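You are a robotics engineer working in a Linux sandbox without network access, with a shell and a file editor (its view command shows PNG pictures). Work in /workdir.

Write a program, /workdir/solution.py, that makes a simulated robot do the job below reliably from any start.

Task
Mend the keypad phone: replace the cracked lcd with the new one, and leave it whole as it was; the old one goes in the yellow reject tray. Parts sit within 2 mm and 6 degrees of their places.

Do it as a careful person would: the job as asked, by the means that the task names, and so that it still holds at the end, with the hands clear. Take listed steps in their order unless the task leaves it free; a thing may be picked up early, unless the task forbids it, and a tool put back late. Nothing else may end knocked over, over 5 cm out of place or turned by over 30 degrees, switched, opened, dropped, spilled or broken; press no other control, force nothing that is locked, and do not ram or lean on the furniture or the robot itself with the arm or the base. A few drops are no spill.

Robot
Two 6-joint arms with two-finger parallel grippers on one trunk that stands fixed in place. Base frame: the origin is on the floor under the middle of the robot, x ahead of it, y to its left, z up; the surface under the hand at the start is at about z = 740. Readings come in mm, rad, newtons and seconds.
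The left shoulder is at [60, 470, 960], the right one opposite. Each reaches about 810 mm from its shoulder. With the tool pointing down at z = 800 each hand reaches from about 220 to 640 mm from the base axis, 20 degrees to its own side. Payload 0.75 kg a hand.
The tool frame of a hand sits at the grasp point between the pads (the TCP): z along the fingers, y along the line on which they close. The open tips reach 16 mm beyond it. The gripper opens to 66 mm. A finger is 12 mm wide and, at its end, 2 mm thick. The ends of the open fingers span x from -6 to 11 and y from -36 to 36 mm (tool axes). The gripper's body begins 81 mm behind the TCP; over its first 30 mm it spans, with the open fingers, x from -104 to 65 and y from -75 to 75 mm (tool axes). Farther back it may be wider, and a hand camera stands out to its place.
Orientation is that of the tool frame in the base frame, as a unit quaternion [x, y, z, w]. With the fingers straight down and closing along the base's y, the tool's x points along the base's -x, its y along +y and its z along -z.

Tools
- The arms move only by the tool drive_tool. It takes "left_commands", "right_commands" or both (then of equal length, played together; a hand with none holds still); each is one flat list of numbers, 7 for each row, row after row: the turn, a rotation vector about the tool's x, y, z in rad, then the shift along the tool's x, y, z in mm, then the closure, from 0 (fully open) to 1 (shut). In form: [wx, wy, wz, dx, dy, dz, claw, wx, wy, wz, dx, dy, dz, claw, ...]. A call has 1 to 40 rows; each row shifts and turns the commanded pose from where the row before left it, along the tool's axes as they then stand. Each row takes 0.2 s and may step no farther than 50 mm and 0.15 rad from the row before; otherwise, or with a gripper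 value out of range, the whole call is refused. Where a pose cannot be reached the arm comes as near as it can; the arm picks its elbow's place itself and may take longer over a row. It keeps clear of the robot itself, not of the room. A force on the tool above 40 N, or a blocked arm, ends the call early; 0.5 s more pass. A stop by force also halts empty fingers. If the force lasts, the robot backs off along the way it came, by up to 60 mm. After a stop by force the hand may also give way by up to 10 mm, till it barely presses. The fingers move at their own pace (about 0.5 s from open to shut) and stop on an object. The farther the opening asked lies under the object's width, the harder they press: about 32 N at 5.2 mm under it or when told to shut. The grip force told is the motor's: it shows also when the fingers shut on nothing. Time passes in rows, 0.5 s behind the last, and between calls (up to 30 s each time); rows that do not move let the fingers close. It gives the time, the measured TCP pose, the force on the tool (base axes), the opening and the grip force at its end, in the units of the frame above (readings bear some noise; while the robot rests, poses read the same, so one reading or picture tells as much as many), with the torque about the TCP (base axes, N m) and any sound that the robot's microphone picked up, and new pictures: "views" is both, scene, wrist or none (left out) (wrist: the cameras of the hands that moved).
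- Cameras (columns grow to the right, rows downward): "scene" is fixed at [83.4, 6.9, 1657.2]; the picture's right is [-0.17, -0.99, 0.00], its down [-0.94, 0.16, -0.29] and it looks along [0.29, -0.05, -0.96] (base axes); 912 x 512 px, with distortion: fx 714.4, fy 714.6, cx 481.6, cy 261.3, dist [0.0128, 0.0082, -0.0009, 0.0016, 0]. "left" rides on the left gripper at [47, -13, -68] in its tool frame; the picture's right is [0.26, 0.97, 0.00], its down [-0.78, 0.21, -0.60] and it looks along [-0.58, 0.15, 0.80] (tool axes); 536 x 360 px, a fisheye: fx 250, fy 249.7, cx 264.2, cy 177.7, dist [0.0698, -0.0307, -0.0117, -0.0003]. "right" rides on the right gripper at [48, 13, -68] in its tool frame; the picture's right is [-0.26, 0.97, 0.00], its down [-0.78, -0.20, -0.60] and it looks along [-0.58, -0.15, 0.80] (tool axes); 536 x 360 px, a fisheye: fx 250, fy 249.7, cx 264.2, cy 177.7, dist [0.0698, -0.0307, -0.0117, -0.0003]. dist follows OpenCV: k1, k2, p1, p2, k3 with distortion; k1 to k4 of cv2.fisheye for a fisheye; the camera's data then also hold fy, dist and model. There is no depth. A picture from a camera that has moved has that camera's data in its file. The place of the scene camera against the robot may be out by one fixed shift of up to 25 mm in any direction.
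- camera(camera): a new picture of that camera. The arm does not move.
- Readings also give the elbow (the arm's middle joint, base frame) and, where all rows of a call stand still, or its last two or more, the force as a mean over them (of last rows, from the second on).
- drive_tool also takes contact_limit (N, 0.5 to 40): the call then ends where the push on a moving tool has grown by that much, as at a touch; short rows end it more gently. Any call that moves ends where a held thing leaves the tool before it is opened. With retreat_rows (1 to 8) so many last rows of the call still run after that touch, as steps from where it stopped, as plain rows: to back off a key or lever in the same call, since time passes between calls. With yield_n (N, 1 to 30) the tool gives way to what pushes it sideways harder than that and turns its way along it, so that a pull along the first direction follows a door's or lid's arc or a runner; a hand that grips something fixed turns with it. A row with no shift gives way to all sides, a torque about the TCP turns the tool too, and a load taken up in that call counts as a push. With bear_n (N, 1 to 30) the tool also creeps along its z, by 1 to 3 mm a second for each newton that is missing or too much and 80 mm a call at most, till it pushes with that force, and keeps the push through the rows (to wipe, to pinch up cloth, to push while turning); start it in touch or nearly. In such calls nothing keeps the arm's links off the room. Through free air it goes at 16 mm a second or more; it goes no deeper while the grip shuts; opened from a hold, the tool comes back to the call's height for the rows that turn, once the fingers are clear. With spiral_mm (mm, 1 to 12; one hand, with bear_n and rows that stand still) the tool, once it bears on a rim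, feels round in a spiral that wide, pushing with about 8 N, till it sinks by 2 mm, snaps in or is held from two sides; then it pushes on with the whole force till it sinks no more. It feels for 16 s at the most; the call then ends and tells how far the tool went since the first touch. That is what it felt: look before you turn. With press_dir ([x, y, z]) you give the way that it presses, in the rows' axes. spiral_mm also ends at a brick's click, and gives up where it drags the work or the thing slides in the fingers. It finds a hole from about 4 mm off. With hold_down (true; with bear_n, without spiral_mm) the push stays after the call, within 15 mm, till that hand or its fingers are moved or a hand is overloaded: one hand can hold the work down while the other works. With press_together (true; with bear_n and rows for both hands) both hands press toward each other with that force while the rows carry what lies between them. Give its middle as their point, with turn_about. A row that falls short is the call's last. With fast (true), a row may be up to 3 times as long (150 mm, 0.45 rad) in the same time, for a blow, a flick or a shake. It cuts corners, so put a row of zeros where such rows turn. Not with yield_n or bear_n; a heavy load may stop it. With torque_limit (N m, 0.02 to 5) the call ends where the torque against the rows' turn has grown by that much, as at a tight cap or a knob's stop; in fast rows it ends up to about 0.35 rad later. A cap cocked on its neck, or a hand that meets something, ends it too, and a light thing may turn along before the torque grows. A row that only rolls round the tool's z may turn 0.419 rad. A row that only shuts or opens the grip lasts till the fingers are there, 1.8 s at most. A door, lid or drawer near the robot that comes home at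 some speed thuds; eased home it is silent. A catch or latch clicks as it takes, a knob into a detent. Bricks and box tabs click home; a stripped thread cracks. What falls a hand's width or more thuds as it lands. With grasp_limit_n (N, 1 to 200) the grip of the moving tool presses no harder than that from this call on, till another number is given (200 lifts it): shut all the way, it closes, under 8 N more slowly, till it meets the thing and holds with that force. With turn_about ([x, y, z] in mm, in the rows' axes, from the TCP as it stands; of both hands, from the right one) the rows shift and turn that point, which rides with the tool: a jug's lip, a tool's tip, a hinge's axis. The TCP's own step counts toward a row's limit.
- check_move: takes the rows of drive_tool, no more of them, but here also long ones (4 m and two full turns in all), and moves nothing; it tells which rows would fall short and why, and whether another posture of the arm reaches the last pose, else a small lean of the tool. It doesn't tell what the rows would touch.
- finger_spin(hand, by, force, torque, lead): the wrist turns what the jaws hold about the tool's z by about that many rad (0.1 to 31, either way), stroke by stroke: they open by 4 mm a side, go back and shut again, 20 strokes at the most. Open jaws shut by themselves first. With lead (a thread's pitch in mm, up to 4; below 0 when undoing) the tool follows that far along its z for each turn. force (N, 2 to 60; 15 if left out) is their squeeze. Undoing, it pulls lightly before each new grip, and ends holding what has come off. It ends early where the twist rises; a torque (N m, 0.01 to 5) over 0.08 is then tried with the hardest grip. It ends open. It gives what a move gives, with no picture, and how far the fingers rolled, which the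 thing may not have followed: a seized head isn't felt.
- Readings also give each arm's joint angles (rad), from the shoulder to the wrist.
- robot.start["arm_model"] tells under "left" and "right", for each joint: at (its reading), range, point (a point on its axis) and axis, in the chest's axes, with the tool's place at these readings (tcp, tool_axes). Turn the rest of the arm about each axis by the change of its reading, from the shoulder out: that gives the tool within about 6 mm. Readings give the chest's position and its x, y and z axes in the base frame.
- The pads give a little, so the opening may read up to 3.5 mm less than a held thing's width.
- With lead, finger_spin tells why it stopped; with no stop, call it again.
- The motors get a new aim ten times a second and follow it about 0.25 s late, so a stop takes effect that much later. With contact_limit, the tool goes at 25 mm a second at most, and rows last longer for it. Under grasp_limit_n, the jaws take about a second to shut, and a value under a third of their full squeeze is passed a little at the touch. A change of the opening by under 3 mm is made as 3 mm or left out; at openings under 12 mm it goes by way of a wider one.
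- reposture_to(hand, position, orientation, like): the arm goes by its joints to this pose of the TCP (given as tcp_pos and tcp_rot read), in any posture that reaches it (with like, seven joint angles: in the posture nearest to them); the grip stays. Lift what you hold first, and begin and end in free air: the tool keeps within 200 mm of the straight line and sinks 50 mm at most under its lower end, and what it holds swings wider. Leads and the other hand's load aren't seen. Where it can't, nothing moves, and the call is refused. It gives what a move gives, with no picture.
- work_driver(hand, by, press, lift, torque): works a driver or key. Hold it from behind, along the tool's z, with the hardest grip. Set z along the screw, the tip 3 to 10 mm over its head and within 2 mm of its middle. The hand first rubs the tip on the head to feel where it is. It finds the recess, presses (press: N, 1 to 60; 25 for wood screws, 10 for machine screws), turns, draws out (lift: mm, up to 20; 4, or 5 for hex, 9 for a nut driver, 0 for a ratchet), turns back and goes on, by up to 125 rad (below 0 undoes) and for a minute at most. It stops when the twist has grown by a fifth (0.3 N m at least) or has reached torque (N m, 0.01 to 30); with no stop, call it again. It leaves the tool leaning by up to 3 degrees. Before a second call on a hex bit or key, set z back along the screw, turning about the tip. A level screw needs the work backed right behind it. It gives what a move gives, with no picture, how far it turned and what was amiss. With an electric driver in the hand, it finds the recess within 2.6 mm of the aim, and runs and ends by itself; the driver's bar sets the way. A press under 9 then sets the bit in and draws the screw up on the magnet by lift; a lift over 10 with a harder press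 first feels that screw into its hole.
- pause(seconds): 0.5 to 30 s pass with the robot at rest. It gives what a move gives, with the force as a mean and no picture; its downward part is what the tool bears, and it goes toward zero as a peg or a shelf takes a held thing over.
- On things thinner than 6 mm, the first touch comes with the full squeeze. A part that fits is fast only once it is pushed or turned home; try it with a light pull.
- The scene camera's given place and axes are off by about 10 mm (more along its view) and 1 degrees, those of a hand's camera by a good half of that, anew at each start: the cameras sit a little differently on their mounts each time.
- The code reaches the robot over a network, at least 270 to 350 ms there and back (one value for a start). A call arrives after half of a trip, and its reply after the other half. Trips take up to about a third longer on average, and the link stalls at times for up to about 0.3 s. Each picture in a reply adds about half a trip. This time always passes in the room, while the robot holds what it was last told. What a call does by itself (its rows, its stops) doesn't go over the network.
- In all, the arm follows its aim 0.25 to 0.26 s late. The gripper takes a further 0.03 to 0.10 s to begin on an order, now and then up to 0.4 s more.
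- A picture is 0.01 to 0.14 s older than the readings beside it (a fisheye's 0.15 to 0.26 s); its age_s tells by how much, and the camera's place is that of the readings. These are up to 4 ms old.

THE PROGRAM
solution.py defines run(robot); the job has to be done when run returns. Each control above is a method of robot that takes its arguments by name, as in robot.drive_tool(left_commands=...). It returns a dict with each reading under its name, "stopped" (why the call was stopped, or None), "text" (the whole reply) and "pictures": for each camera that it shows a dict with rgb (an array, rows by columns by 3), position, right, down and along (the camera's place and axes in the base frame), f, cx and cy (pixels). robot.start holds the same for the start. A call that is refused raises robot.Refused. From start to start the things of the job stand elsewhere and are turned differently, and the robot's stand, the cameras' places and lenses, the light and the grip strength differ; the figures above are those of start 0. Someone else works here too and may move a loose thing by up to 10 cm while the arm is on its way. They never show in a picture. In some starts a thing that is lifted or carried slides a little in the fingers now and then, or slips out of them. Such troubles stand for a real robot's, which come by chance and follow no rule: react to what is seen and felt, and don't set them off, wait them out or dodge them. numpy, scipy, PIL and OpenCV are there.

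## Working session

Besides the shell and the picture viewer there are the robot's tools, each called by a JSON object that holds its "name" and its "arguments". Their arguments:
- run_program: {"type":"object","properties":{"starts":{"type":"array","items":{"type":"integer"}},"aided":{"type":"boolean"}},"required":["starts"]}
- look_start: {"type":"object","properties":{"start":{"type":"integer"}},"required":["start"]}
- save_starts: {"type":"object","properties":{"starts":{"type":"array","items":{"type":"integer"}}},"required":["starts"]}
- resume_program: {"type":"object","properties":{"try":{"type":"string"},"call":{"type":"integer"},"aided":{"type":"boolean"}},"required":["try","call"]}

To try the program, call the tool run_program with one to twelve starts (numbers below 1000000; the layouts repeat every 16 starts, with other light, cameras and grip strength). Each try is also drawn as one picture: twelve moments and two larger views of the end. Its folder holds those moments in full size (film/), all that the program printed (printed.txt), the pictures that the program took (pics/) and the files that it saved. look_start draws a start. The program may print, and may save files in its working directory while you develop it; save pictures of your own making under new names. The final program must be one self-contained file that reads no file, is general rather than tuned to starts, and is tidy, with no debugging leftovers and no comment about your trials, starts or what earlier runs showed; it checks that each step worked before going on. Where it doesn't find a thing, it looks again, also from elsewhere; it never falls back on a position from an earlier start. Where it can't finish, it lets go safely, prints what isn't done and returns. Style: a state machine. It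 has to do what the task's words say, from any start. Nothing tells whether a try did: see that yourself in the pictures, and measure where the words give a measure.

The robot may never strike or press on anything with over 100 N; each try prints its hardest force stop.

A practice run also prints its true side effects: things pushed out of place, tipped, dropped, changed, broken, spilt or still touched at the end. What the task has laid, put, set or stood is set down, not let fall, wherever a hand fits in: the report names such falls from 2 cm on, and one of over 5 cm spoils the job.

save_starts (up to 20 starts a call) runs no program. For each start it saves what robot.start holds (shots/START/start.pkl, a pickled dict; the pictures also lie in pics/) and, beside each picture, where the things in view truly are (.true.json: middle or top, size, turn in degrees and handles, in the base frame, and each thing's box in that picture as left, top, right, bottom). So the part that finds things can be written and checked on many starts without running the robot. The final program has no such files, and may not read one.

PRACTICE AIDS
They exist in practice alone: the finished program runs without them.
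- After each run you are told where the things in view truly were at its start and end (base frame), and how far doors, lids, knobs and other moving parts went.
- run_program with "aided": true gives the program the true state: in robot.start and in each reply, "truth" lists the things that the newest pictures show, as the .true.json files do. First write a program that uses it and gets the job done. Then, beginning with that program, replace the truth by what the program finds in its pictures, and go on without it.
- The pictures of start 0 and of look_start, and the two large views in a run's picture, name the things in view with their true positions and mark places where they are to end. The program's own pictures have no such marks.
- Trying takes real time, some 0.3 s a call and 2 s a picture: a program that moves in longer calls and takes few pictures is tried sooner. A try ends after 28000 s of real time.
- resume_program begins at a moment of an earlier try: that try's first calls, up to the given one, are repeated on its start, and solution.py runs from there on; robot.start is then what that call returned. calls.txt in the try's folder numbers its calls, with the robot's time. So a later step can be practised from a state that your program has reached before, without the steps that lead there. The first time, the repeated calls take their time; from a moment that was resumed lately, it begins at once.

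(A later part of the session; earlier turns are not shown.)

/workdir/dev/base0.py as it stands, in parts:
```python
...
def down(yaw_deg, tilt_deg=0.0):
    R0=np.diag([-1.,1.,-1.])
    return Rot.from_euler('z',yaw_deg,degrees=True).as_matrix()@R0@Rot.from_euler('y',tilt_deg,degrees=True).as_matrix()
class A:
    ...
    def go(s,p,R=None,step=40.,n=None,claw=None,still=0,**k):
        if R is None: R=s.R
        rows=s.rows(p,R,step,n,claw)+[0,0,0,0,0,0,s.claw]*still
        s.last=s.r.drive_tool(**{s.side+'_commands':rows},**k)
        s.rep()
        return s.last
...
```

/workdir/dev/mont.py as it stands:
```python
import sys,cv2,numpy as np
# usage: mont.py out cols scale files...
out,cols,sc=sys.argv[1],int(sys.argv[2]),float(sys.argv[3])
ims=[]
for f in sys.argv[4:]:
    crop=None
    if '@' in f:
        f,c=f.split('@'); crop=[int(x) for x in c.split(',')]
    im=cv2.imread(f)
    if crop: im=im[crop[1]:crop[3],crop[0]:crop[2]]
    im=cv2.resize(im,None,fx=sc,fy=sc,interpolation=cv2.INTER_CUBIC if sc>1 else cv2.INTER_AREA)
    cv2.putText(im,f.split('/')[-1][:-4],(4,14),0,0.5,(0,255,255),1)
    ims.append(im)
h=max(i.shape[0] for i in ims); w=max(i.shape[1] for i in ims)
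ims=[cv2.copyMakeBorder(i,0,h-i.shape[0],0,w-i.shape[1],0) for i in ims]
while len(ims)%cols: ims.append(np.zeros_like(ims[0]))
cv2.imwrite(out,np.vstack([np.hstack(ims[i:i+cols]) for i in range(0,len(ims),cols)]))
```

View /workdir/pics/m.png

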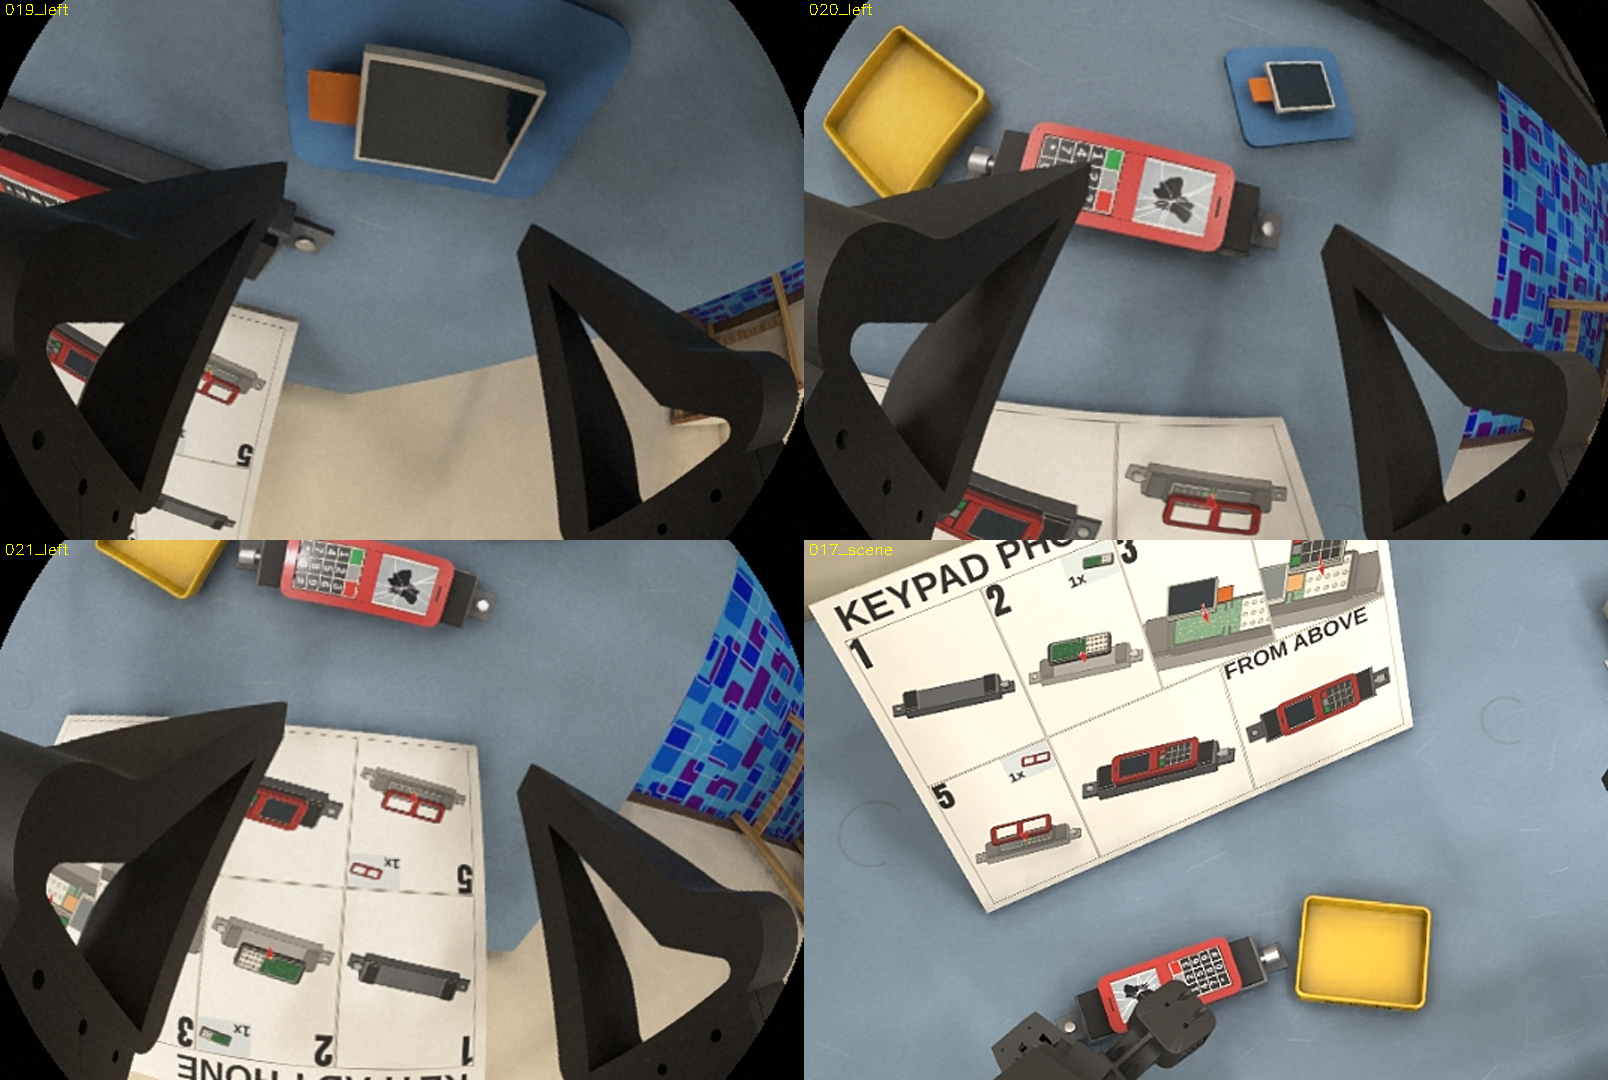

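View /workdir/pics/m2.png

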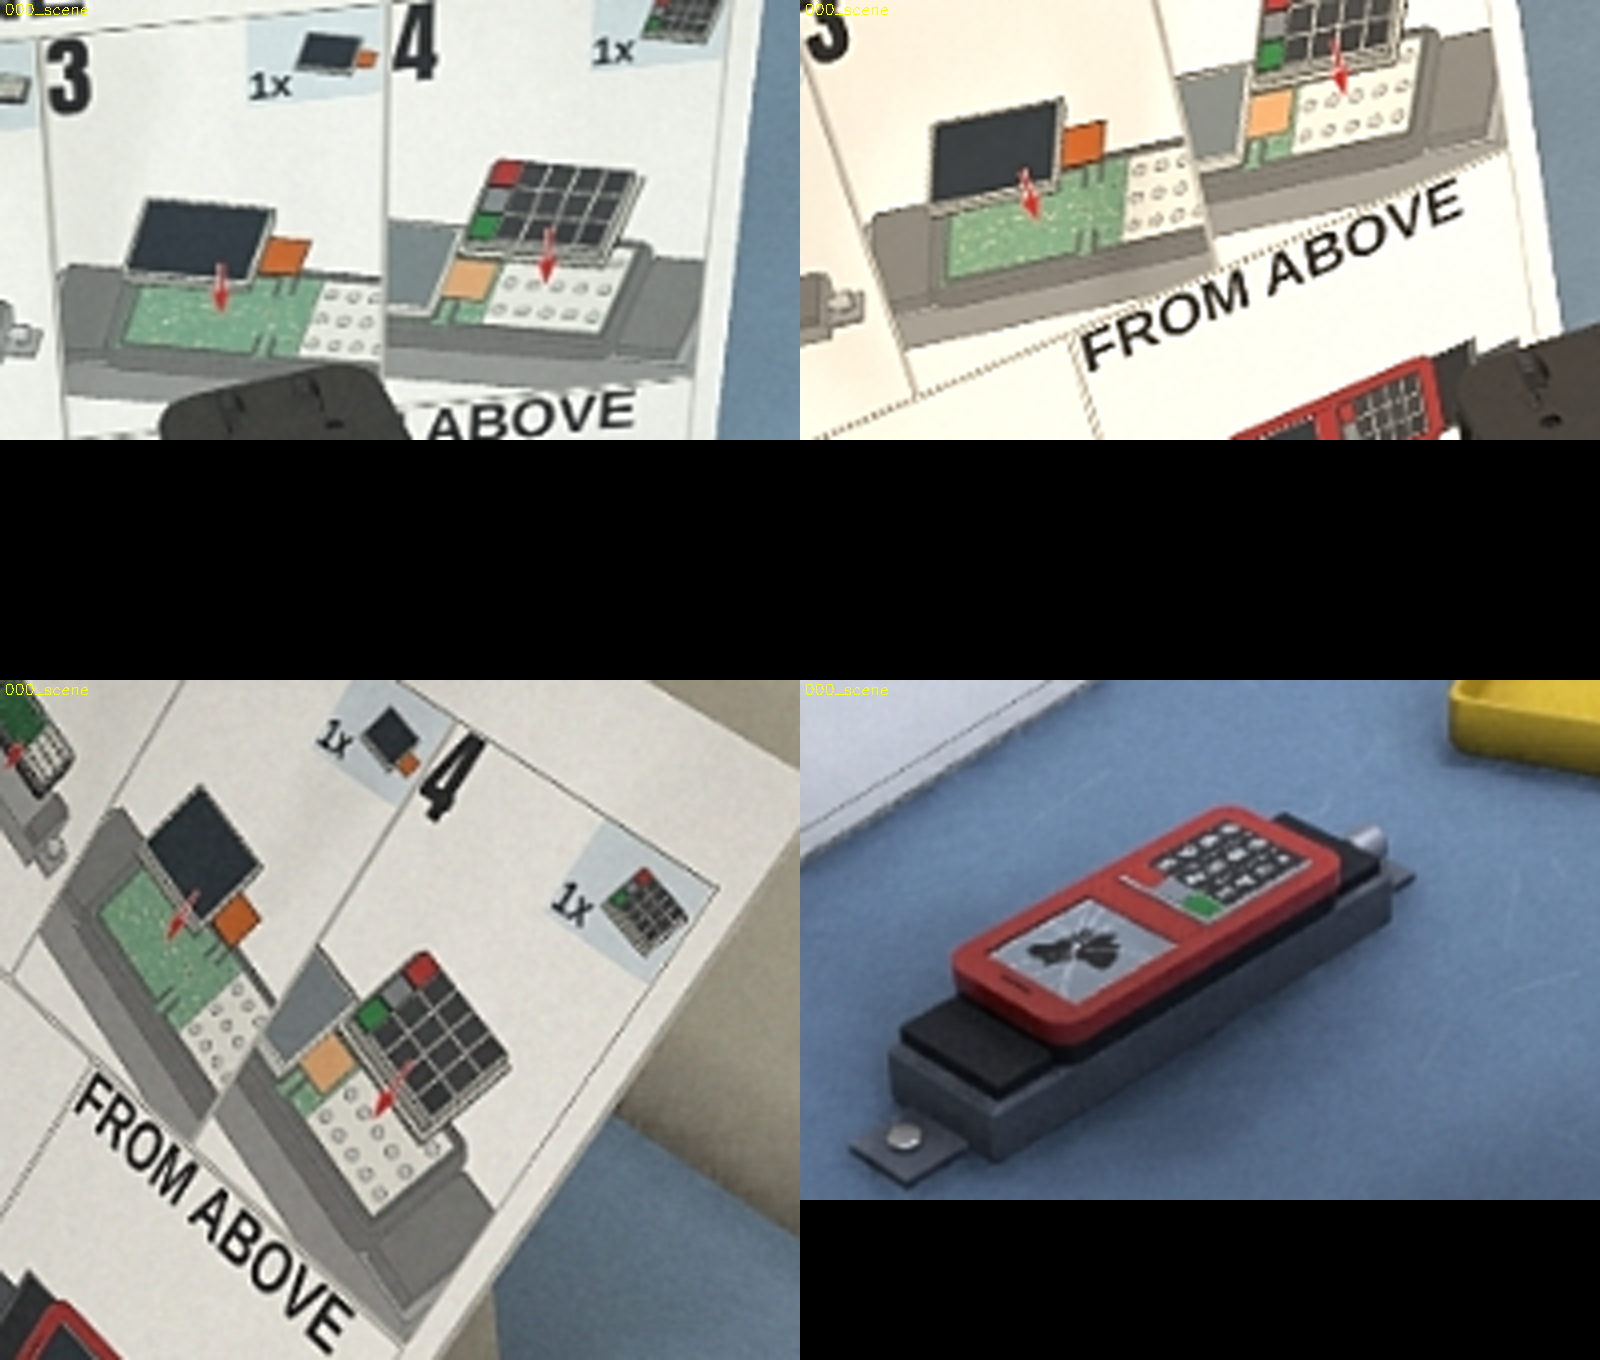

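```bash
cd /workdir; cat > dev/geo.py <<'E'
import numpy as np, cv2, json, pickle
from scipy.spatial.transform import Rotation as Rot
from scipy.optimize import least_squares
np.set_printoptions(precision=2, suppress=True, linewidth=200)
def load(path):
    d=json.load(open(path+'.json')); d['rgb']=cv2.imread(path+'.png')[:,:,::-1].copy(); return d
def T_(R=np.eye(3),p=(0,0,0)):
    T=np.eye(4); T[:3,:3]=R; T[:3,3]=p; return T
def inv(T): return T_(T[:3,:3].T,-T[:3,:3].T@T[:3,3])
def ap(T,P): return np.asarray(P,float)@T[:3,:3].T+T[:3,3]
def ex(x): return T_(Rot.from_rotvec(x[:3]).as_matrix(),x[3:6])
def camT(d):
    R=np.array([d['right'],d['down'],d['along']],float).T
    u,_,v=np.linalg.svd(R); return T_(u@v,d['position'])
def proj(d,P):
    P=np.asarray(P,float); k=d['dist']
    if d['model']=='fisheye':
        r=np.hypot(P[...,0],P[...,1])+1e-9; t=np.arctan2(r,P[...,2]); t2=t*t
        s=t*(1+t2*(k[0]+t2*(k[1]+t2*(k[2]+t2*k[3]))))/r
        x,y=P[...,0]*s,P[...,1]*s
    else:
        a,b=P[...,0]/P[...,2],P[...,1]/P[...,2]; r2=a*a+b*b; s=1+r2*(k[0]+r2*(k[1]+r2*k[4]))
        x=a*s+2*k[2]*a*b+k[3]*(r2+2*a*a); y=b*s+k[2]*(r2+2*b*b)+2*k[3]*a*b
    return np.stack([d['f']*x+d['cx'],d['fy']*y+d['cy']],-1)
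def rays(d,uv):
    uv=np.asarray(uv,float); k=d['dist']
    x=(uv[...,0]-d['cx'])/d['f']; y=(uv[...,1]-d['cy'])/d['fy']; td=np.hypot(x,y)+1e-9; t=td.copy()
    for _ in range(12):
        t2=t*t; t=td/(1+t2*(k[0]+t2*(k[1]+t2*(k[2]+t2*k[3]))))
    return np.stack([x/td*np.sin(t),y/td*np.sin(t),np.cos(t)],-1)
def rect(d,Tco,xr,yr,z=0,s=8):
    X,Y=np.meshgrid(np.arange(xr[0],xr[1],1/s),np.arange(yr[1],yr[0],-1/s))
    uv=proj(d,ap(Tco,np.stack([X,Y,X*0+z],-1))).astype(np.float32)
    return cv2.remap(d['rgb'],uv[...,0],uv[...,1],cv2.INTER_CUBIC)
def grid(im,xr,yr,s=8,step=10):
    im=np.ascontiguousarray(im[:,:,::-1])
    for x in range(int(np.ceil(xr[0]/step))*step,int(xr[1]),step):
        u=int(round((x-xr[0])*s)); cv2.line(im,(u,0),(u,8),(0,255,255)); cv2.putText(im,str(x),(u+2,18),0,0.4,(0,255,255))
        for y in range(int(np.ceil(yr[0]/step))*step,int(yr[1]),step):
            v=int(round((yr[1]-y)*s)); cv2.circle(im,(u,v),1,(0,255,255),-1)
    for y in range(int(np.ceil(yr[0]/step))*step,int(yr[1]),step):
        v=int(round((yr[1]-y)*s)); cv2.putText(im,str(y),(2,v+4),0,0.4,(0,255,255))
    return im
def Rz(deg): return Rot.from_euler('z',deg,degrees=True).as_matrix()
E
cat > dev/t1.py <<'E'
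from geo import *
out=[]
for n in ['013','007','020','015']:
    d=load(f'../runs/003_start1/pics/{n}_left')
    Two=T_(Rz(-90),[376,80,774])
    out.append(grid(rect(d,inv(camT(d))@Two,(-80,80),(-45,45),s=5),(-80,80),(-45,45),s=5))
cv2.imwrite('../pics/m.png',np.vstack([np.hstack(out[:2]),np.hstack(out[2:])]))
E
cd dev; python3 t1.py
```

```text
(no output)
```

View /workdir/pics/m.png

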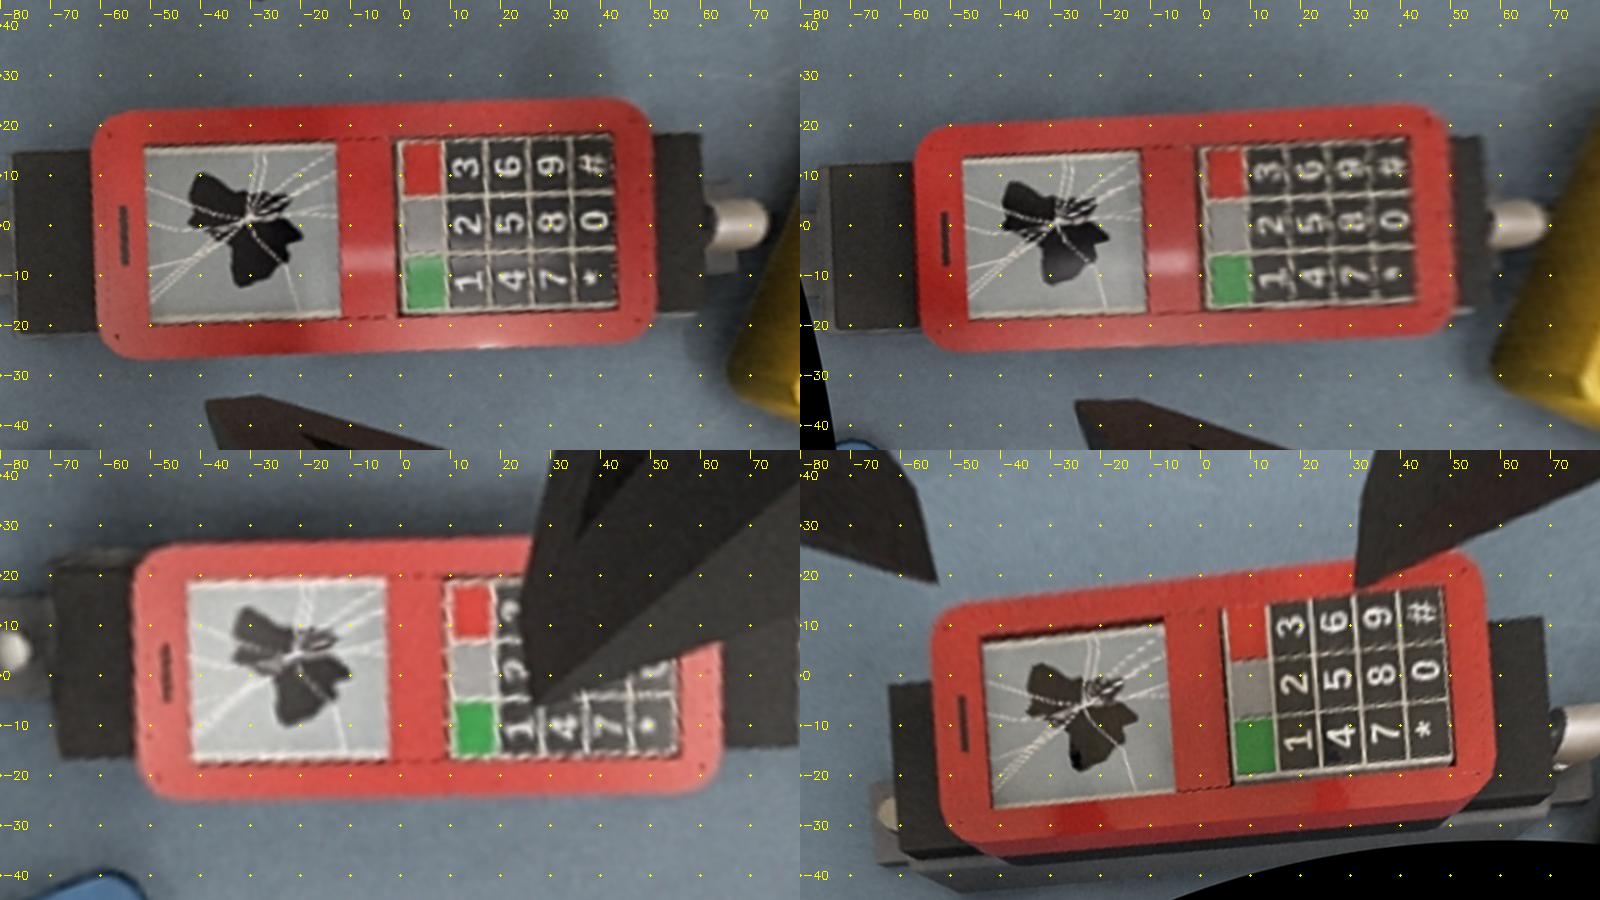

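```bash
cd /workdir/dev; cat > t2.py <<'E'
from geo import *
ims=[]
for side in ['left','right']:
  for s in range(16):
    d=pickle.load(open(f'../shots/{s}/start.pkl','rb')); p=d['pictures'][side]
    Tt=T_(Rot.from_quat(d[side+'_tcp_rot']).as_matrix(),d[side+'_tcp_pos'])
    X=inv(Tt)@camT(p)
    if s<5: print(side,s,X[:3,3],X[:3,2].round(3)*100,X[:3,0]*100,p['f'],p['fy'],p['cx'],p['cy'],p['dist']*100)
    if s<8:
        im=p['rgb'][:,:,::-1].copy()
        for y in (-33,33):
            for x in (-6,0,6):
                for z in (0,16):
                    u=proj(p,ap(inv(X),[x,y,z])); cv2.circle(im,tuple(int(round(a)) for a in u),1,(0,255,255) if z else (0,0,255),-1)
        ims.append(cv2.resize(im[80:210,130:400],None,fx=1.5,fy=1.5))
cv2.imwrite('../pics/m.png',np.vstack([np.hstack(ims[i:i+4]) for i in range(0,16,4)]))
E
python3 t2.py
```

```text
left 0 [ 48.66 -12.71 -67.65] [-57.6  15.3  80.3] [25.6  96.67 -0.09] 250.0 249.7 264.2 177.7 [ 6.98 -3.07 -1.17 -0.03]
left 1 [ 48.07 -11.48 -68.  ] [-57.5  15.4  80.4] [25.67 96.65 -0.2 ] 250.0 249.7 264.2 177.7 [ 6.98 -3.07 -1.17 -0.03]
left 2 [ 48.73 -11.84 -67.89] [-57.7  15.2  80.2] [25.69 96.64  0.13] 250.0 249.7 264.2 177.7 [ 6.98 -3.07 -1.17 -0.03]
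left 3 [ 46.39 -12.45 -67.85] [-57.8  15.3  80.2] [25.74 96.63  0.14] 250.0 249.7 264.2 177.7 [ 6.98 -3.07 -1.17 -0.03]
left 4 [ 47.96 -13.71 -67.67] [-57.6  15.2  80.3] [25.42 96.72 -0.1 ] 250.0 249.7 264.2 177.7 [ 6.98 -3.07 -1.17 -0.03]
right 0 [ 47.85  12.51 -67.54] [-57.6 -15.4  80.3] [-25.7   96.64   0.09] 250.0 249.7 264.2 177.7 [ 6.98 -3.07 -1.17 -0.03]
right 1 [ 47.88  13.68 -67.39] [-57.6 -15.4  80.3] [-25.69  96.64   0.11] 250.0 249.7 264.2 177.7 [ 6.98 -3.07 -1.17 -0.03]
right 2 [ 48.1   13.01 -67.55] [-57.7 -15.3  80.3] [-25.59  96.67   0.06] 250.0 249.7 264.2 177.7 [ 6.98 -3.07 -1.17 -0.03]
right 3 [ 46.9   12.49 -67.74] [-57.7 -15.2  80.2] [-25.63  96.66  -0.09] 250.0 249.7 264.2 177.7 [ 6.98 -3.07 -1.17 -0.03]
right 4 [ 47.54  12.   -67.66] [-57.5 -15.4  80.3] [-25.79  96.62   0.09] 250.0 249.7 264.2 177.7 [ 6.98 -3.07 -1.17 -0.03]
```

View /workdir/pics/m.png

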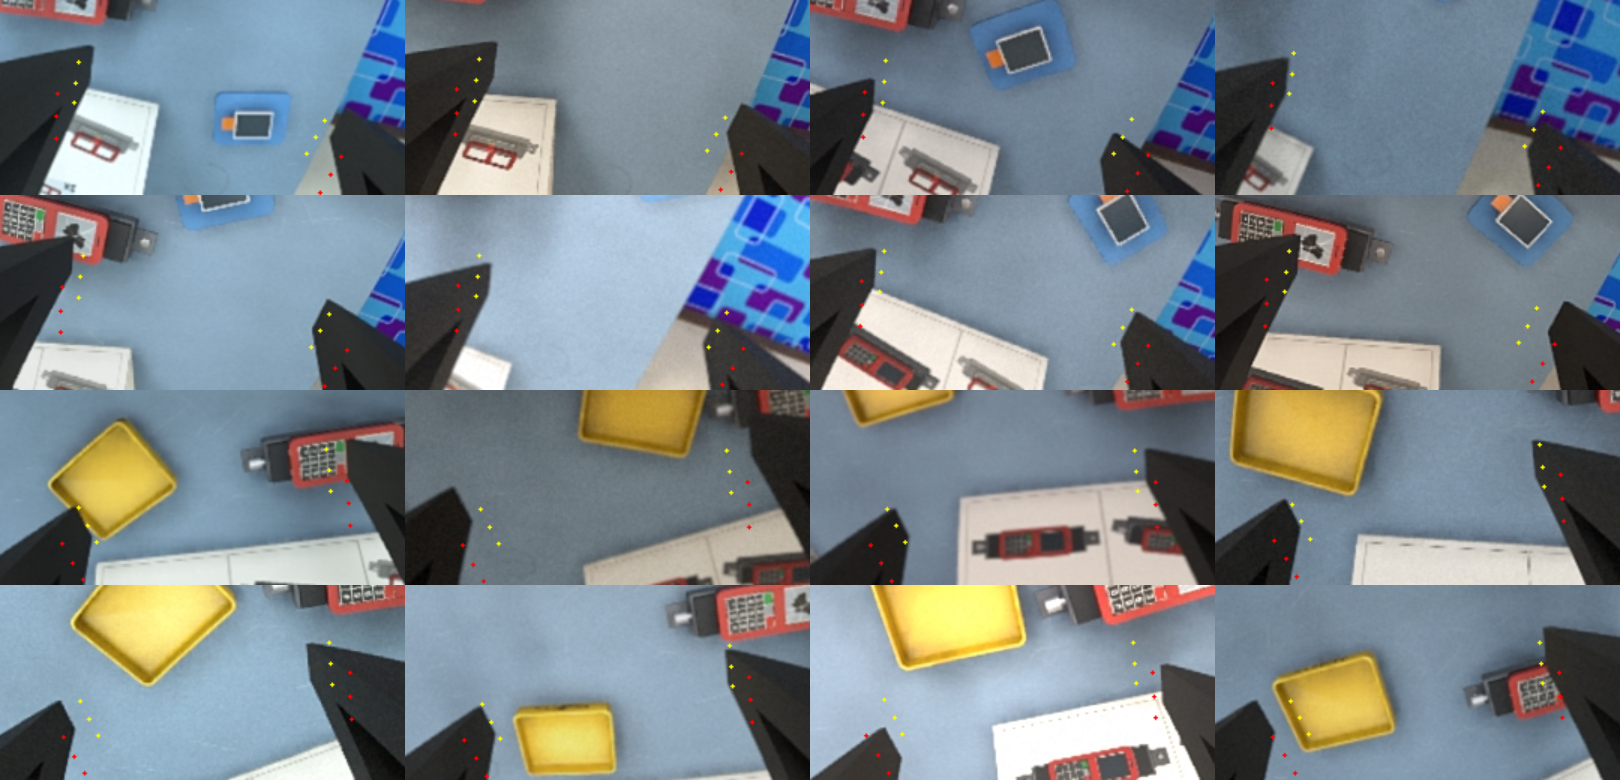

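```bash
cd /workdir; cat > dev/e2.py <<'E'
def run(robot):
    L=A(robot,'left'); Rr=A(robot,'right')
    log=[]
    Rr.go([330,-250,900],down(0,25),still=3)
    L.go([330,250,900],down(0,25),still=3)
    for c in [0,0.2,0.4,0.6,0.8,0]:
        row=[0,0,0,0,0,0,c]*6
        o=robot.drive_tool(left_commands=row,right_commands=row,views='wrist')
        print(o['left_opening'],o['right_opening'])
        log.append({k:v for k,v in o.items() if k!='truth'})
    # side views of the right fingers
    Rr.go([300,-20,900],down(0,0),claw=0.3,still=3)
    L.go([300,130,930],down(-90,-60),claw=0,still=4,views='wrist')
    Rr.go([300,-20,900],down(90,0),still=3)
    L.go(L.p,still=2,views='wrist')
    pickle.dump(log,open('log.pkl','wb'))
E
cat dev/base0.py dev/e2.py > solution.py
```

```text
(no output)
```

{"name": "run_program", "arguments": {"starts": [4,5,7,9,10,15]}}

```text
start 4: the program ran to its end; ended at 34 s after 12 calls; force stops 0; side effects: none; picture: runs/004_start4/film.png
truly, at the start (base frame, mm): key mat middle [426.0, -46.0, 772.0], turned -90.0 degrees; keypad phone body middle [426.0, -20.0, 764.0], turned -90.0 degrees; new lcd middle [352.0, 119.0, 754.0], turned -58.0 degrees; fascia middle [426.0, -20.0, 770.0], turned -90.0 degrees; cracked lcd middle [426.0, 0.0, 770.0], turned -90.0 degrees; yellow reject tray top [425.0, -213.0, 744.0], turned -59.0 degrees; reject tray middle [425.0, -213.0, 751.0], turned -59.0 degrees; spares board middle [348.0, 125.0, 746.0], turned -58.0 degrees; keypad leaflet middle [707.0, -92.0, 873.0], turned -75.0 degrees; black test plug middle [445.0, -520.0, 745.0], turned -90.0 degrees
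truly, at the end (base frame, mm): key mat middle [426.0, -46.0, 772.0], turned -90.0 degrees; keypad phone body middle [426.0, -20.0, 764.0], turned -90.0 degrees; new lcd middle [352.0, 119.0, 754.0], turned -58.0 degrees; fascia middle [426.0, -20.0, 770.0], turned -90.0 degrees; cracked lcd middle [426.0, 0.0, 770.0], turned -90.0 degrees; yellow reject tray top [425.0, -213.0, 744.0], turned -59.0 degrees; spares board middle [348.0, 125.0, 746.0], turned -58.0 degrees; reject tray middle [425.0, -213.0, 751.0], turned -59.0 degrees; keypad leaflet middle [707.0, -92.0, 873.0], turned -75.0 degrees
truly, parts that move: supply switch slides from 0 (shut) to 14 (open) mm: 0 at the start, 0 to 0 on the way, 0 at the end
t=2.2 cmd [ 330. -250.  900.] err [0.7 1.9 3.1] rot [ 0.5  -0.63  0.12] F [2.0, 0.5, 1.2] op 65.9 0.0 None
t=4.7 cmd [330. 250. 900.] err [-0.9 -2.9  2.7] rot [-0.78 -0.51  0.17] F [0.9, -0.6, 2.2] op 65.9 0.0 None
65.9 65.9
53.1 53.1
40.0 40.0
25.9 25.9
13.1 13.1
65.6 65.9
t=23.4 cmd [300. -20. 900.] err [-3.7 -1.6  0.8] rot [-0.23 -0.34  0.11] F [-4.2, -8.2, -0.7] op 46.1 0.0 None
t=28.1 cmd [300. 130. 930.] err [ 0.  -1.3  5. ] rot [-0.38 -0.29 -0.02] F [-0.2, -1.5, 2.9] op 65.6 0.2 None
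t=32.2 cmd [300. -20. 900.] err [ 0.5 -0.4  0.1] rot [-0.16 -0.16 -0.16] F [-1.8, -4.5, 0.3] op 46.1 0.0 None
t=33.7 cmd [300. 130. 930.] err [-0.7 -1.   4.4] rot [-0.27 -0.18  0.01] F [0.0, 0.6, 1.1] op 65.6 0.1 None

start 5: the program ran to its end; ended at 34 s after 12 calls; force stops 0; side effects: none; picture: runs/004_start5/film.png
truly, at the start (base frame, mm): key mat middle [426.0, 53.0, 772.0], turned -90.0 degrees; keypad phone body middle [426.0, 80.0, 764.0], turned -90.0 degrees; new lcd middle [359.0, 332.0, 754.0], turned -56.0 degrees; fascia middle [426.0, 80.0, 770.0], turned -90.0 degrees; cracked lcd middle [426.0, 100.0, 770.0], turned -90.0 degrees; yellow reject tray top [543.0, -161.0, 744.0], turned -100.0 degrees; spares board middle [356.0, 338.0, 746.0], turned -56.0 degrees; reject tray middle [543.0, -161.0, 751.0], turned -100.0 degrees; keypad leaflet middle [746.0, 24.0, 873.0], turned -96.0 degrees
truly, at the end (base frame, mm): key mat middle [426.0, 53.0, 772.0], turned -90.0 degrees; keypad phone body middle [426.0, 80.0, 764.0], turned -90.0 degrees; new lcd middle [359.0, 332.0, 754.0], turned -56.0 degrees; fascia middle [426.0, 80.0, 770.0], turned -90.0 degrees; cracked lcd middle [426.0, 100.0, 770.0], turned -90.0 degrees; yellow reject tray top [543.0, -161.0, 744.0], turned -100.0 degrees; spares board middle [356.0, 338.0, 746.0], turned -56.0 degrees; reject tray middle [543.0, -161.0, 751.0], turned -100.0 degrees; keypad leaflet middle [746.0, 24.0, 873.0], turned -96.0 degrees; black test plug middle [445.0, -420.0, 745.0], turned -90.0 degrees
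truly, parts that move: supply switch slides from 0 (shut) to 14 (open) mm: 0 at the start, 0 to 0 on the way, 0 at the end
t=2.6 cmd [ 330. -250.  900.] err [ 2.5 -0.6 -0.6] rot [ 0.22  0.18 -0.05] F [4.0, 3.4, -0.4] op 66.0 0.2 None
t=4.9 cmd [330. 250. 900.] err [-1.8 -2.2  4.5] rot [-0.2  -0.63  0.16] F [0.8, -0.4, 2.6] op 66.0 0.0 None
66.0 66.0
53.0 53.0
40.0 40.0
26.0 26.0
13.0 13.0
66.0 65.8
t=23.5 cmd [300. -20. 900.] err [-5.4  1.4  5.4] rot [ 0.34 -0.23  0.11] F [-3.8, -7.9, -0.7] op 45.8 0.1 None
t=28.1 cmd [300. 130. 930.] err [ 0.4 -0.8  3.2] rot [-0.16 -0.73 -0.14] F [-0.5, 0.0, 1.8] op 66.0 0.0 None
t=32.2 cmd [300. -20. 900.] err [-1.1 -0.3  2. ] rot [ 0.16 -0.    0.  ] F [-4.1, -7.8, -0.4] op 45.8 0.0 None
t=33.7 cmd [300. 130. 930.] err [ 0.1 -0.3  2.5] rot [-0.05 -0.62 -0.11] F [-1.8, 0.5, 1.9] op 66.0 0.1 None

start 7: the program ran to its end; ended at 34 s after 12 calls; force stops 0; side effects: none; picture: runs/004_start7/film.png
truly, at the start (base frame, mm): key mat middle [426.0, 4.0, 772.0], turned -90.0 degrees; keypad phone body middle [426.0, 30.0, 764.0], turned -90.0 degrees; new lcd middle [345.0, 238.0, 754.0], turned -110.0 degrees; fascia middle [426.0, 30.0, 770.0], turned -90.0 degrees; cracked lcd middle [426.0, 50.0, 770.0], turned -90.0 degrees; yellow reject tray top [383.0, -204.0, 744.0], turned -94.0 degrees; spares board middle [347.0, 245.0, 746.0], turned -110.0 degrees; reject tray middle [383.0, -204.0, 751.0], turned -94.0 degrees; keypad leaflet middle [657.0, 33.0, 873.0], turned -78.0 degrees
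truly, at the end (base frame, mm): key mat middle [426.0, 4.0, 772.0], turned -90.0 degrees; keypad phone body middle [426.0, 30.0, 764.0], turned -90.0 degrees; new lcd middle [345.0, 238.0, 754.0], turned -110.0 degrees; fascia middle [426.0, 30.0, 770.0], turned -90.0 degrees; cracked lcd middle [426.0, 50.0, 770.0], turned -90.0 degrees; yellow reject tray top [383.0, -204.0, 744.0], turned -94.0 degrees; spares board middle [347.0, 245.0, 746.0], turned -110.0 degrees; reject tray middle [383.0, -204.0, 751.0], turned -94.0 degrees; keypad leaflet middle [657.0, 33.0, 873.0], turned -78.0 degrees
truly, parts that move: supply switch slides from 0 (shut) to 14 (open) mm: 0 at the start, 0 to 0 on the way, 0 at the end
t=2.5 cmd [ 330. -250.  900.] err [1.1 3.1 4.2] rot [ 0.47 -0.76  0.01] F [-0.4, -0.8, 1.3] op 66.0 0.0 None
t=5.0 cmd [330. 250. 900.] err [ 2.1 -1.2  4.4] rot [-0.5  -0.51 -0.12] F [0.6, 0.0, 1.9] op 66.0 0.1 None
66.0 66.0
52.9 52.9
40.0 40.0
25.9 25.9
13.0 13.0
66.0 65.8
t=23.1 cmd [300. -20. 900.] err [-2.2  0.8  1.8] rot [0.11 0.   0.34] F [-3.8, -8.5, -1.2] op 45.9 0.1 None
t=27.8 cmd [300. 130. 930.] err [-0.5 -1.4  4.6] rot [-0.57 -0.69 -0.07] F [-0.4, -0.3, 2.9] op 66.0 0.0 None
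t=31.8 cmd [300. -20. 900.] err [-1.   0.7  1.7] rot [ 0.24 -0.08 -0.08] F [0.5, 1.0, 0.8] op 45.9 0.2 None
t=33.2 cmd [300. 130. 930.] err [-0.7 -0.9  3.8] rot [-0.38 -0.51 -0.08] F [0.3, -0.6, 2.7] op 66.0 0.2 None

start 9: the program ran to its end; ended at 33 s after 12 calls; force stops 0; side effects: none; picture: runs/004_start9/film.png
truly, at the start (base frame, mm): key mat middle [376.0, 53.0, 772.0], turned -90.0 degrees; keypad phone body middle [376.0, 80.0, 764.0], turned -90.0 degrees; new lcd middle [323.0, 258.0, 754.0], turned -74.0 degrees; fascia middle [376.0, 80.0, 770.0], turned -90.0 degrees; cracked lcd middle [376.0, 100.0, 770.0], turned -90.0 degrees; yellow reject tray top [342.0, -118.0, 744.0], turned -74.0 degrees; reject tray middle [342.0, -118.0, 751.0], turned -74.0 degrees; spares board middle [321.0, 265.0, 746.0], turned -74.0 degrees; keypad leaflet middle [676.0, -8.0, 873.0], turned -96.0 degrees; black test plug middle [395.0, -420.0, 745.0], turned -90.0 degrees
truly, at the end (base frame, mm): key mat middle [376.0, 53.0, 772.0], turned -90.0 degrees; keypad phone body middle [376.0, 80.0, 764.0], turned -90.0 degrees; new lcd middle [323.0, 258.0, 754.0], turned -74.0 degrees; fascia middle [376.0, 80.0, 770.0], turned -90.0 degrees; cracked lcd middle [376.0, 100.0, 770.0], turned -90.0 degrees; yellow reject tray top [342.0, -118.0, 744.0], turned -74.0 degrees; reject tray middle [342.0, -118.0, 751.0], turned -74.0 degrees; spares board middle [321.0, 265.0, 746.0], turned -74.0 degrees; keypad leaflet middle [676.0, -8.0, 873.0], turned -96.0 degrees; black test plug middle [395.0, -420.0, 745.0], turned -90.0 degrees
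truly, parts that move: supply switch slides from 0 (shut) to 14 (open) mm: 0 at the start, 0 to 0 on the way, 0 at the end
t=2.5 cmd [ 330. -250.  900.] err [ 0.6  2.3 -1.6] rot [0.05 0.54 0.22] F [2.9, 1.7, -2.4] op 66.0 0.1 None
t=5.0 cmd [330. 250. 900.] err [ 3.2 -2.2  3.6] rot [-0.34 -0.51  0.07] F [0.3, -0.6, 2.3] op 66.0 0.0 None
66.0 66.0
53.0 53.0
40.0 40.0
26.0 26.0
13.0 13.0
66.0 66.0
t=23.0 cmd [300. -20. 900.] err [-1.4 -0.3  4.2] rot [ 0.34 -0.23  0.34] F [-4.1, -7.2, -1.0] op 46.0 0.1 None
t=27.6 cmd [300. 130. 930.] err [ 1.  -0.8  3. ] rot [ 0.13 -0.66 -0.18] F [-0.2, -0.4, 2.4] op 66.0 0.0 None
t=31.7 cmd [300. -20. 900.] err [-0.1  0.4  3.1] rot [ 0.24 -0.41  0.16] F [-2.9, -5.8, -0.8] op 46.0 0.1 None
t=33.1 cmd [300. 130. 930.] err [ 0.7 -0.6  2.5] rot [ 0.2  -0.51 -0.08] F [-0.6, -0.6, 1.3] op 66.0 0.1 None

start 10: the program ran to its end; ended at 33 s after 12 calls; force stops 0; side effects: none; picture: runs/004_start10/film.png
truly, at the start (base frame, mm): key mat middle [476.0, 53.0, 772.0], turned -90.0 degrees; keypad phone body middle [476.0, 80.0, 764.0], turned -90.0 degrees; new lcd middle [567.0, 301.0, 754.0], turned -102.0 degrees; fascia middle [476.0, 80.0, 770.0], turned -90.0 degrees; cracked lcd middle [476.0, 100.0, 770.0], turned -90.0 degrees; yellow reject tray top [424.0, -85.0, 744.0], turned -58.0 degrees; reject tray middle [424.0, -85.0, 751.0], turned -58.0 degrees; spares board middle [568.0, 308.0, 746.0], turned -102.0 degrees; keypad leaflet middle [769.0, 161.0, 873.0], turned -78.0 degrees; black test plug middle [495.0, -420.0, 745.0], turned -90.0 degrees
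truly, at the end (base frame, mm): key mat middle [476.0, 53.0, 772.0], turned -90.0 degrees; keypad phone body middle [476.0, 80.0, 764.0], turned -90.0 degrees; new lcd middle [567.0, 301.0, 754.0], turned -102.0 degrees; fascia middle [476.0, 80.0, 770.0], turned -90.0 degrees; cracked lcd middle [476.0, 100.0, 770.0], turned -90.0 degrees; yellow reject tray top [424.0, -85.0, 744.0], turned -58.0 degrees; reject tray middle [424.0, -85.0, 751.0], turned -58.0 degrees; spares board middle [568.0, 308.0, 746.0], turned -102.0 degrees
truly, parts that move: supply switch slides from 0 (shut) to 14 (open) mm: 0 at the start, 0 to 0 on the way, 0 at the end
t=2.3 cmd [ 330. -250.  900.] err [-0.2  2.8 -1.9] rot [ 0.22  0.07 -0.05] F [4.9, 2.9, 0.1] op 66.0 0.0 None
t=4.6 cmd [330. 250. 900.] err [ 2.6 -0.1  4.5] rot [-0.22 -0.87  0.05] F [-0.7, 0.6, 1.1] op 66.0 0.0 None
66.0 66.0
53.0 53.0
40.0 40.0
26.0 26.0
12.9 12.9
65.6 66.0
t=22.8 cmd [300. -20. 900.] err [-2.1 -0.7  2.7] rot [ 0.11 -0.11  0.  ] F [-2.8, -3.3, -0.4] op 45.9 0.0 None
t=27.4 cmd [300. 130. 930.] err [-0.5 -0.2  2.2] rot [ 0.31 -0.84 -0.17] F [-0.4, 0.0, 2.2] op 65.6 0.0 None
t=31.5 cmd [300. -20. 900.] err [-0.8 -0.3  2.6] rot [ 0.16 -0.16  0.  ] F [-1.3, -2.8, 1.4] op 45.9 0.1 None
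t=32.9 cmd [300. 130. 930.] err [-0.5 -0.1  1.8] rot [ 0.27 -0.66 -0.18] F [-1.3, 0.2, 3.1] op 65.6 0.1 None

start 15: the program ran to its end; ended at 33 s after 12 calls; force stops 0; side effects: none; picture: runs/004_start15/film.png
truly, at the start (base frame, mm): key mat middle [426.0, -97.0, 772.0], turned -90.0 degrees; keypad phone body middle [426.0, -70.0, 764.0], turned -90.0 degrees; new lcd middle [364.0, 53.0, 754.0], turned -105.0 degrees; fascia middle [426.0, -70.0, 770.0], turned -90.0 degrees; cracked lcd middle [426.0, -50.0, 770.0], turned -90.0 degrees; yellow reject tray top [376.0, -258.0, 744.0], turned -78.0 degrees; spares board middle [366.0, 60.0, 746.0], turned -105.0 degrees; reject tray middle [376.0, -258.0, 751.0], turned -78.0 degrees
truly, at the end (base frame, mm): key mat middle [426.0, -97.0, 772.0], turned -90.0 degrees; keypad phone body middle [426.0, -70.0, 764.0], turned -90.0 degrees; new lcd middle [364.0, 53.0, 754.0], turned -105.0 degrees; fascia middle [426.0, -70.0, 770.0], turned -90.0 degrees; cracked lcd middle [426.0, -50.0, 770.0], turned -90.0 degrees; yellow reject tray top [376.0, -258.0, 744.0], turned -78.0 degrees; spares board middle [366.0, 60.0, 746.0], turned -105.0 degrees; reject tray middle [376.0, -258.0, 751.0], turned -78.0 degrees
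t=2.3 cmd [ 330. -250.  900.] err [1.3 2.4 3.4] rot [ 0.5  -0.4   0.12] F [1.6, -0.1, 2.3] op 66.0 0.1 None
t=4.9 cmd [330. 250. 900.] err [ 1.5 -0.8  4.9] rot [-0.67 -0.76  0.15] F [1.7, -1.2, 3.3] op 66.0 0.0 None
66.0 66.0
53.0 53.0
40.0 40.0
26.0 26.0
13.0 13.0
65.6 66.0
t=22.6 cmd [300. -20. 900.] err [-0.7 -0.3  1.1] rot [0.   0.11 0.34] F [-4.1, -6.4, 1.3] op 46.0 0.0 None
t=27.2 cmd [300. 130. 930.] err [ 0.  -1.   5.7] rot [-0.34 -0.69 -0.07] F [0.0, -0.3, 2.2] op 65.6 0.0 None
t=31.1 cmd [300. -20. 900.] err [-0.2  0.4  0.8] rot [ 0.08  0.08 -0.16] F [-1.8, -3.4, -0.2] op 46.0 0.1 None
t=32.5 cmd [300. 130. 930.] err [-0.5 -0.7  5. ] rot [-0.2  -0.61  0.07] F [-0.2, -0.3, 2.7] op 65.6 0.1 None
```

```bash
cd /workdir; P=runs/004_start7/pics; ls $P | grep png | tr '\n' ' '; python3 dev/mont.py pics/m.png 3 1 $P/00{3,5,6}_left.png $P/00{3,5}_right.png $P/010_left.png;  python3 dev/mont.py pics/m2.png 2 3 $P/010_left.png@140,20,400,260 $P/012_left.png@140,20,400,260
```

```text
000_left.png 000_right.png 000_scene.png 003_left.png 003_right.png 005_left.png 005_right.png 006_left.png 006_right.png 008_left.png 008_right.png 009_left.png 009_right.png 011_left.png 011_right.png 014_left.png 017_left.png [ WARN:0@0.065] global loadsave.cpp:275 findDecoder imread_('runs/004_start7/pics/010_left.png'): can't open/read file: check file path/integrity
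Traceback (most recent call last):
  File "/workdir/dev/mont.py", line 11, in <module>
    im=cv2.resize(im,None,fx=sc,fy=sc,interpolation=cv2.INTER_CUBIC if sc>1 else cv2.INTER_AREA)
cv2.error: OpenCV(4.12.0) /io/opencv/modules/imgproc/src/resize.cpp:4208: error: (-215:Assertion failed) !ssize.empty() in function 'resize'

[ WARN:0@0.018] global loadsave.cpp:275 findDecoder imread_('runs/004_start7/pics/010_left.png'): can't open/read file: check file path/integrity
Traceback (most recent call last):
  File "/workdir/dev/mont.py", line 10, in <module>
    if crop: im=im[crop[1]:crop[3],crop[0]:crop[2]]
                ~~^^^^^^^^^^^^^^^^^^^^^^^^^^^^^^^^^
TypeError: 'NoneType' object is not subscriptable
```

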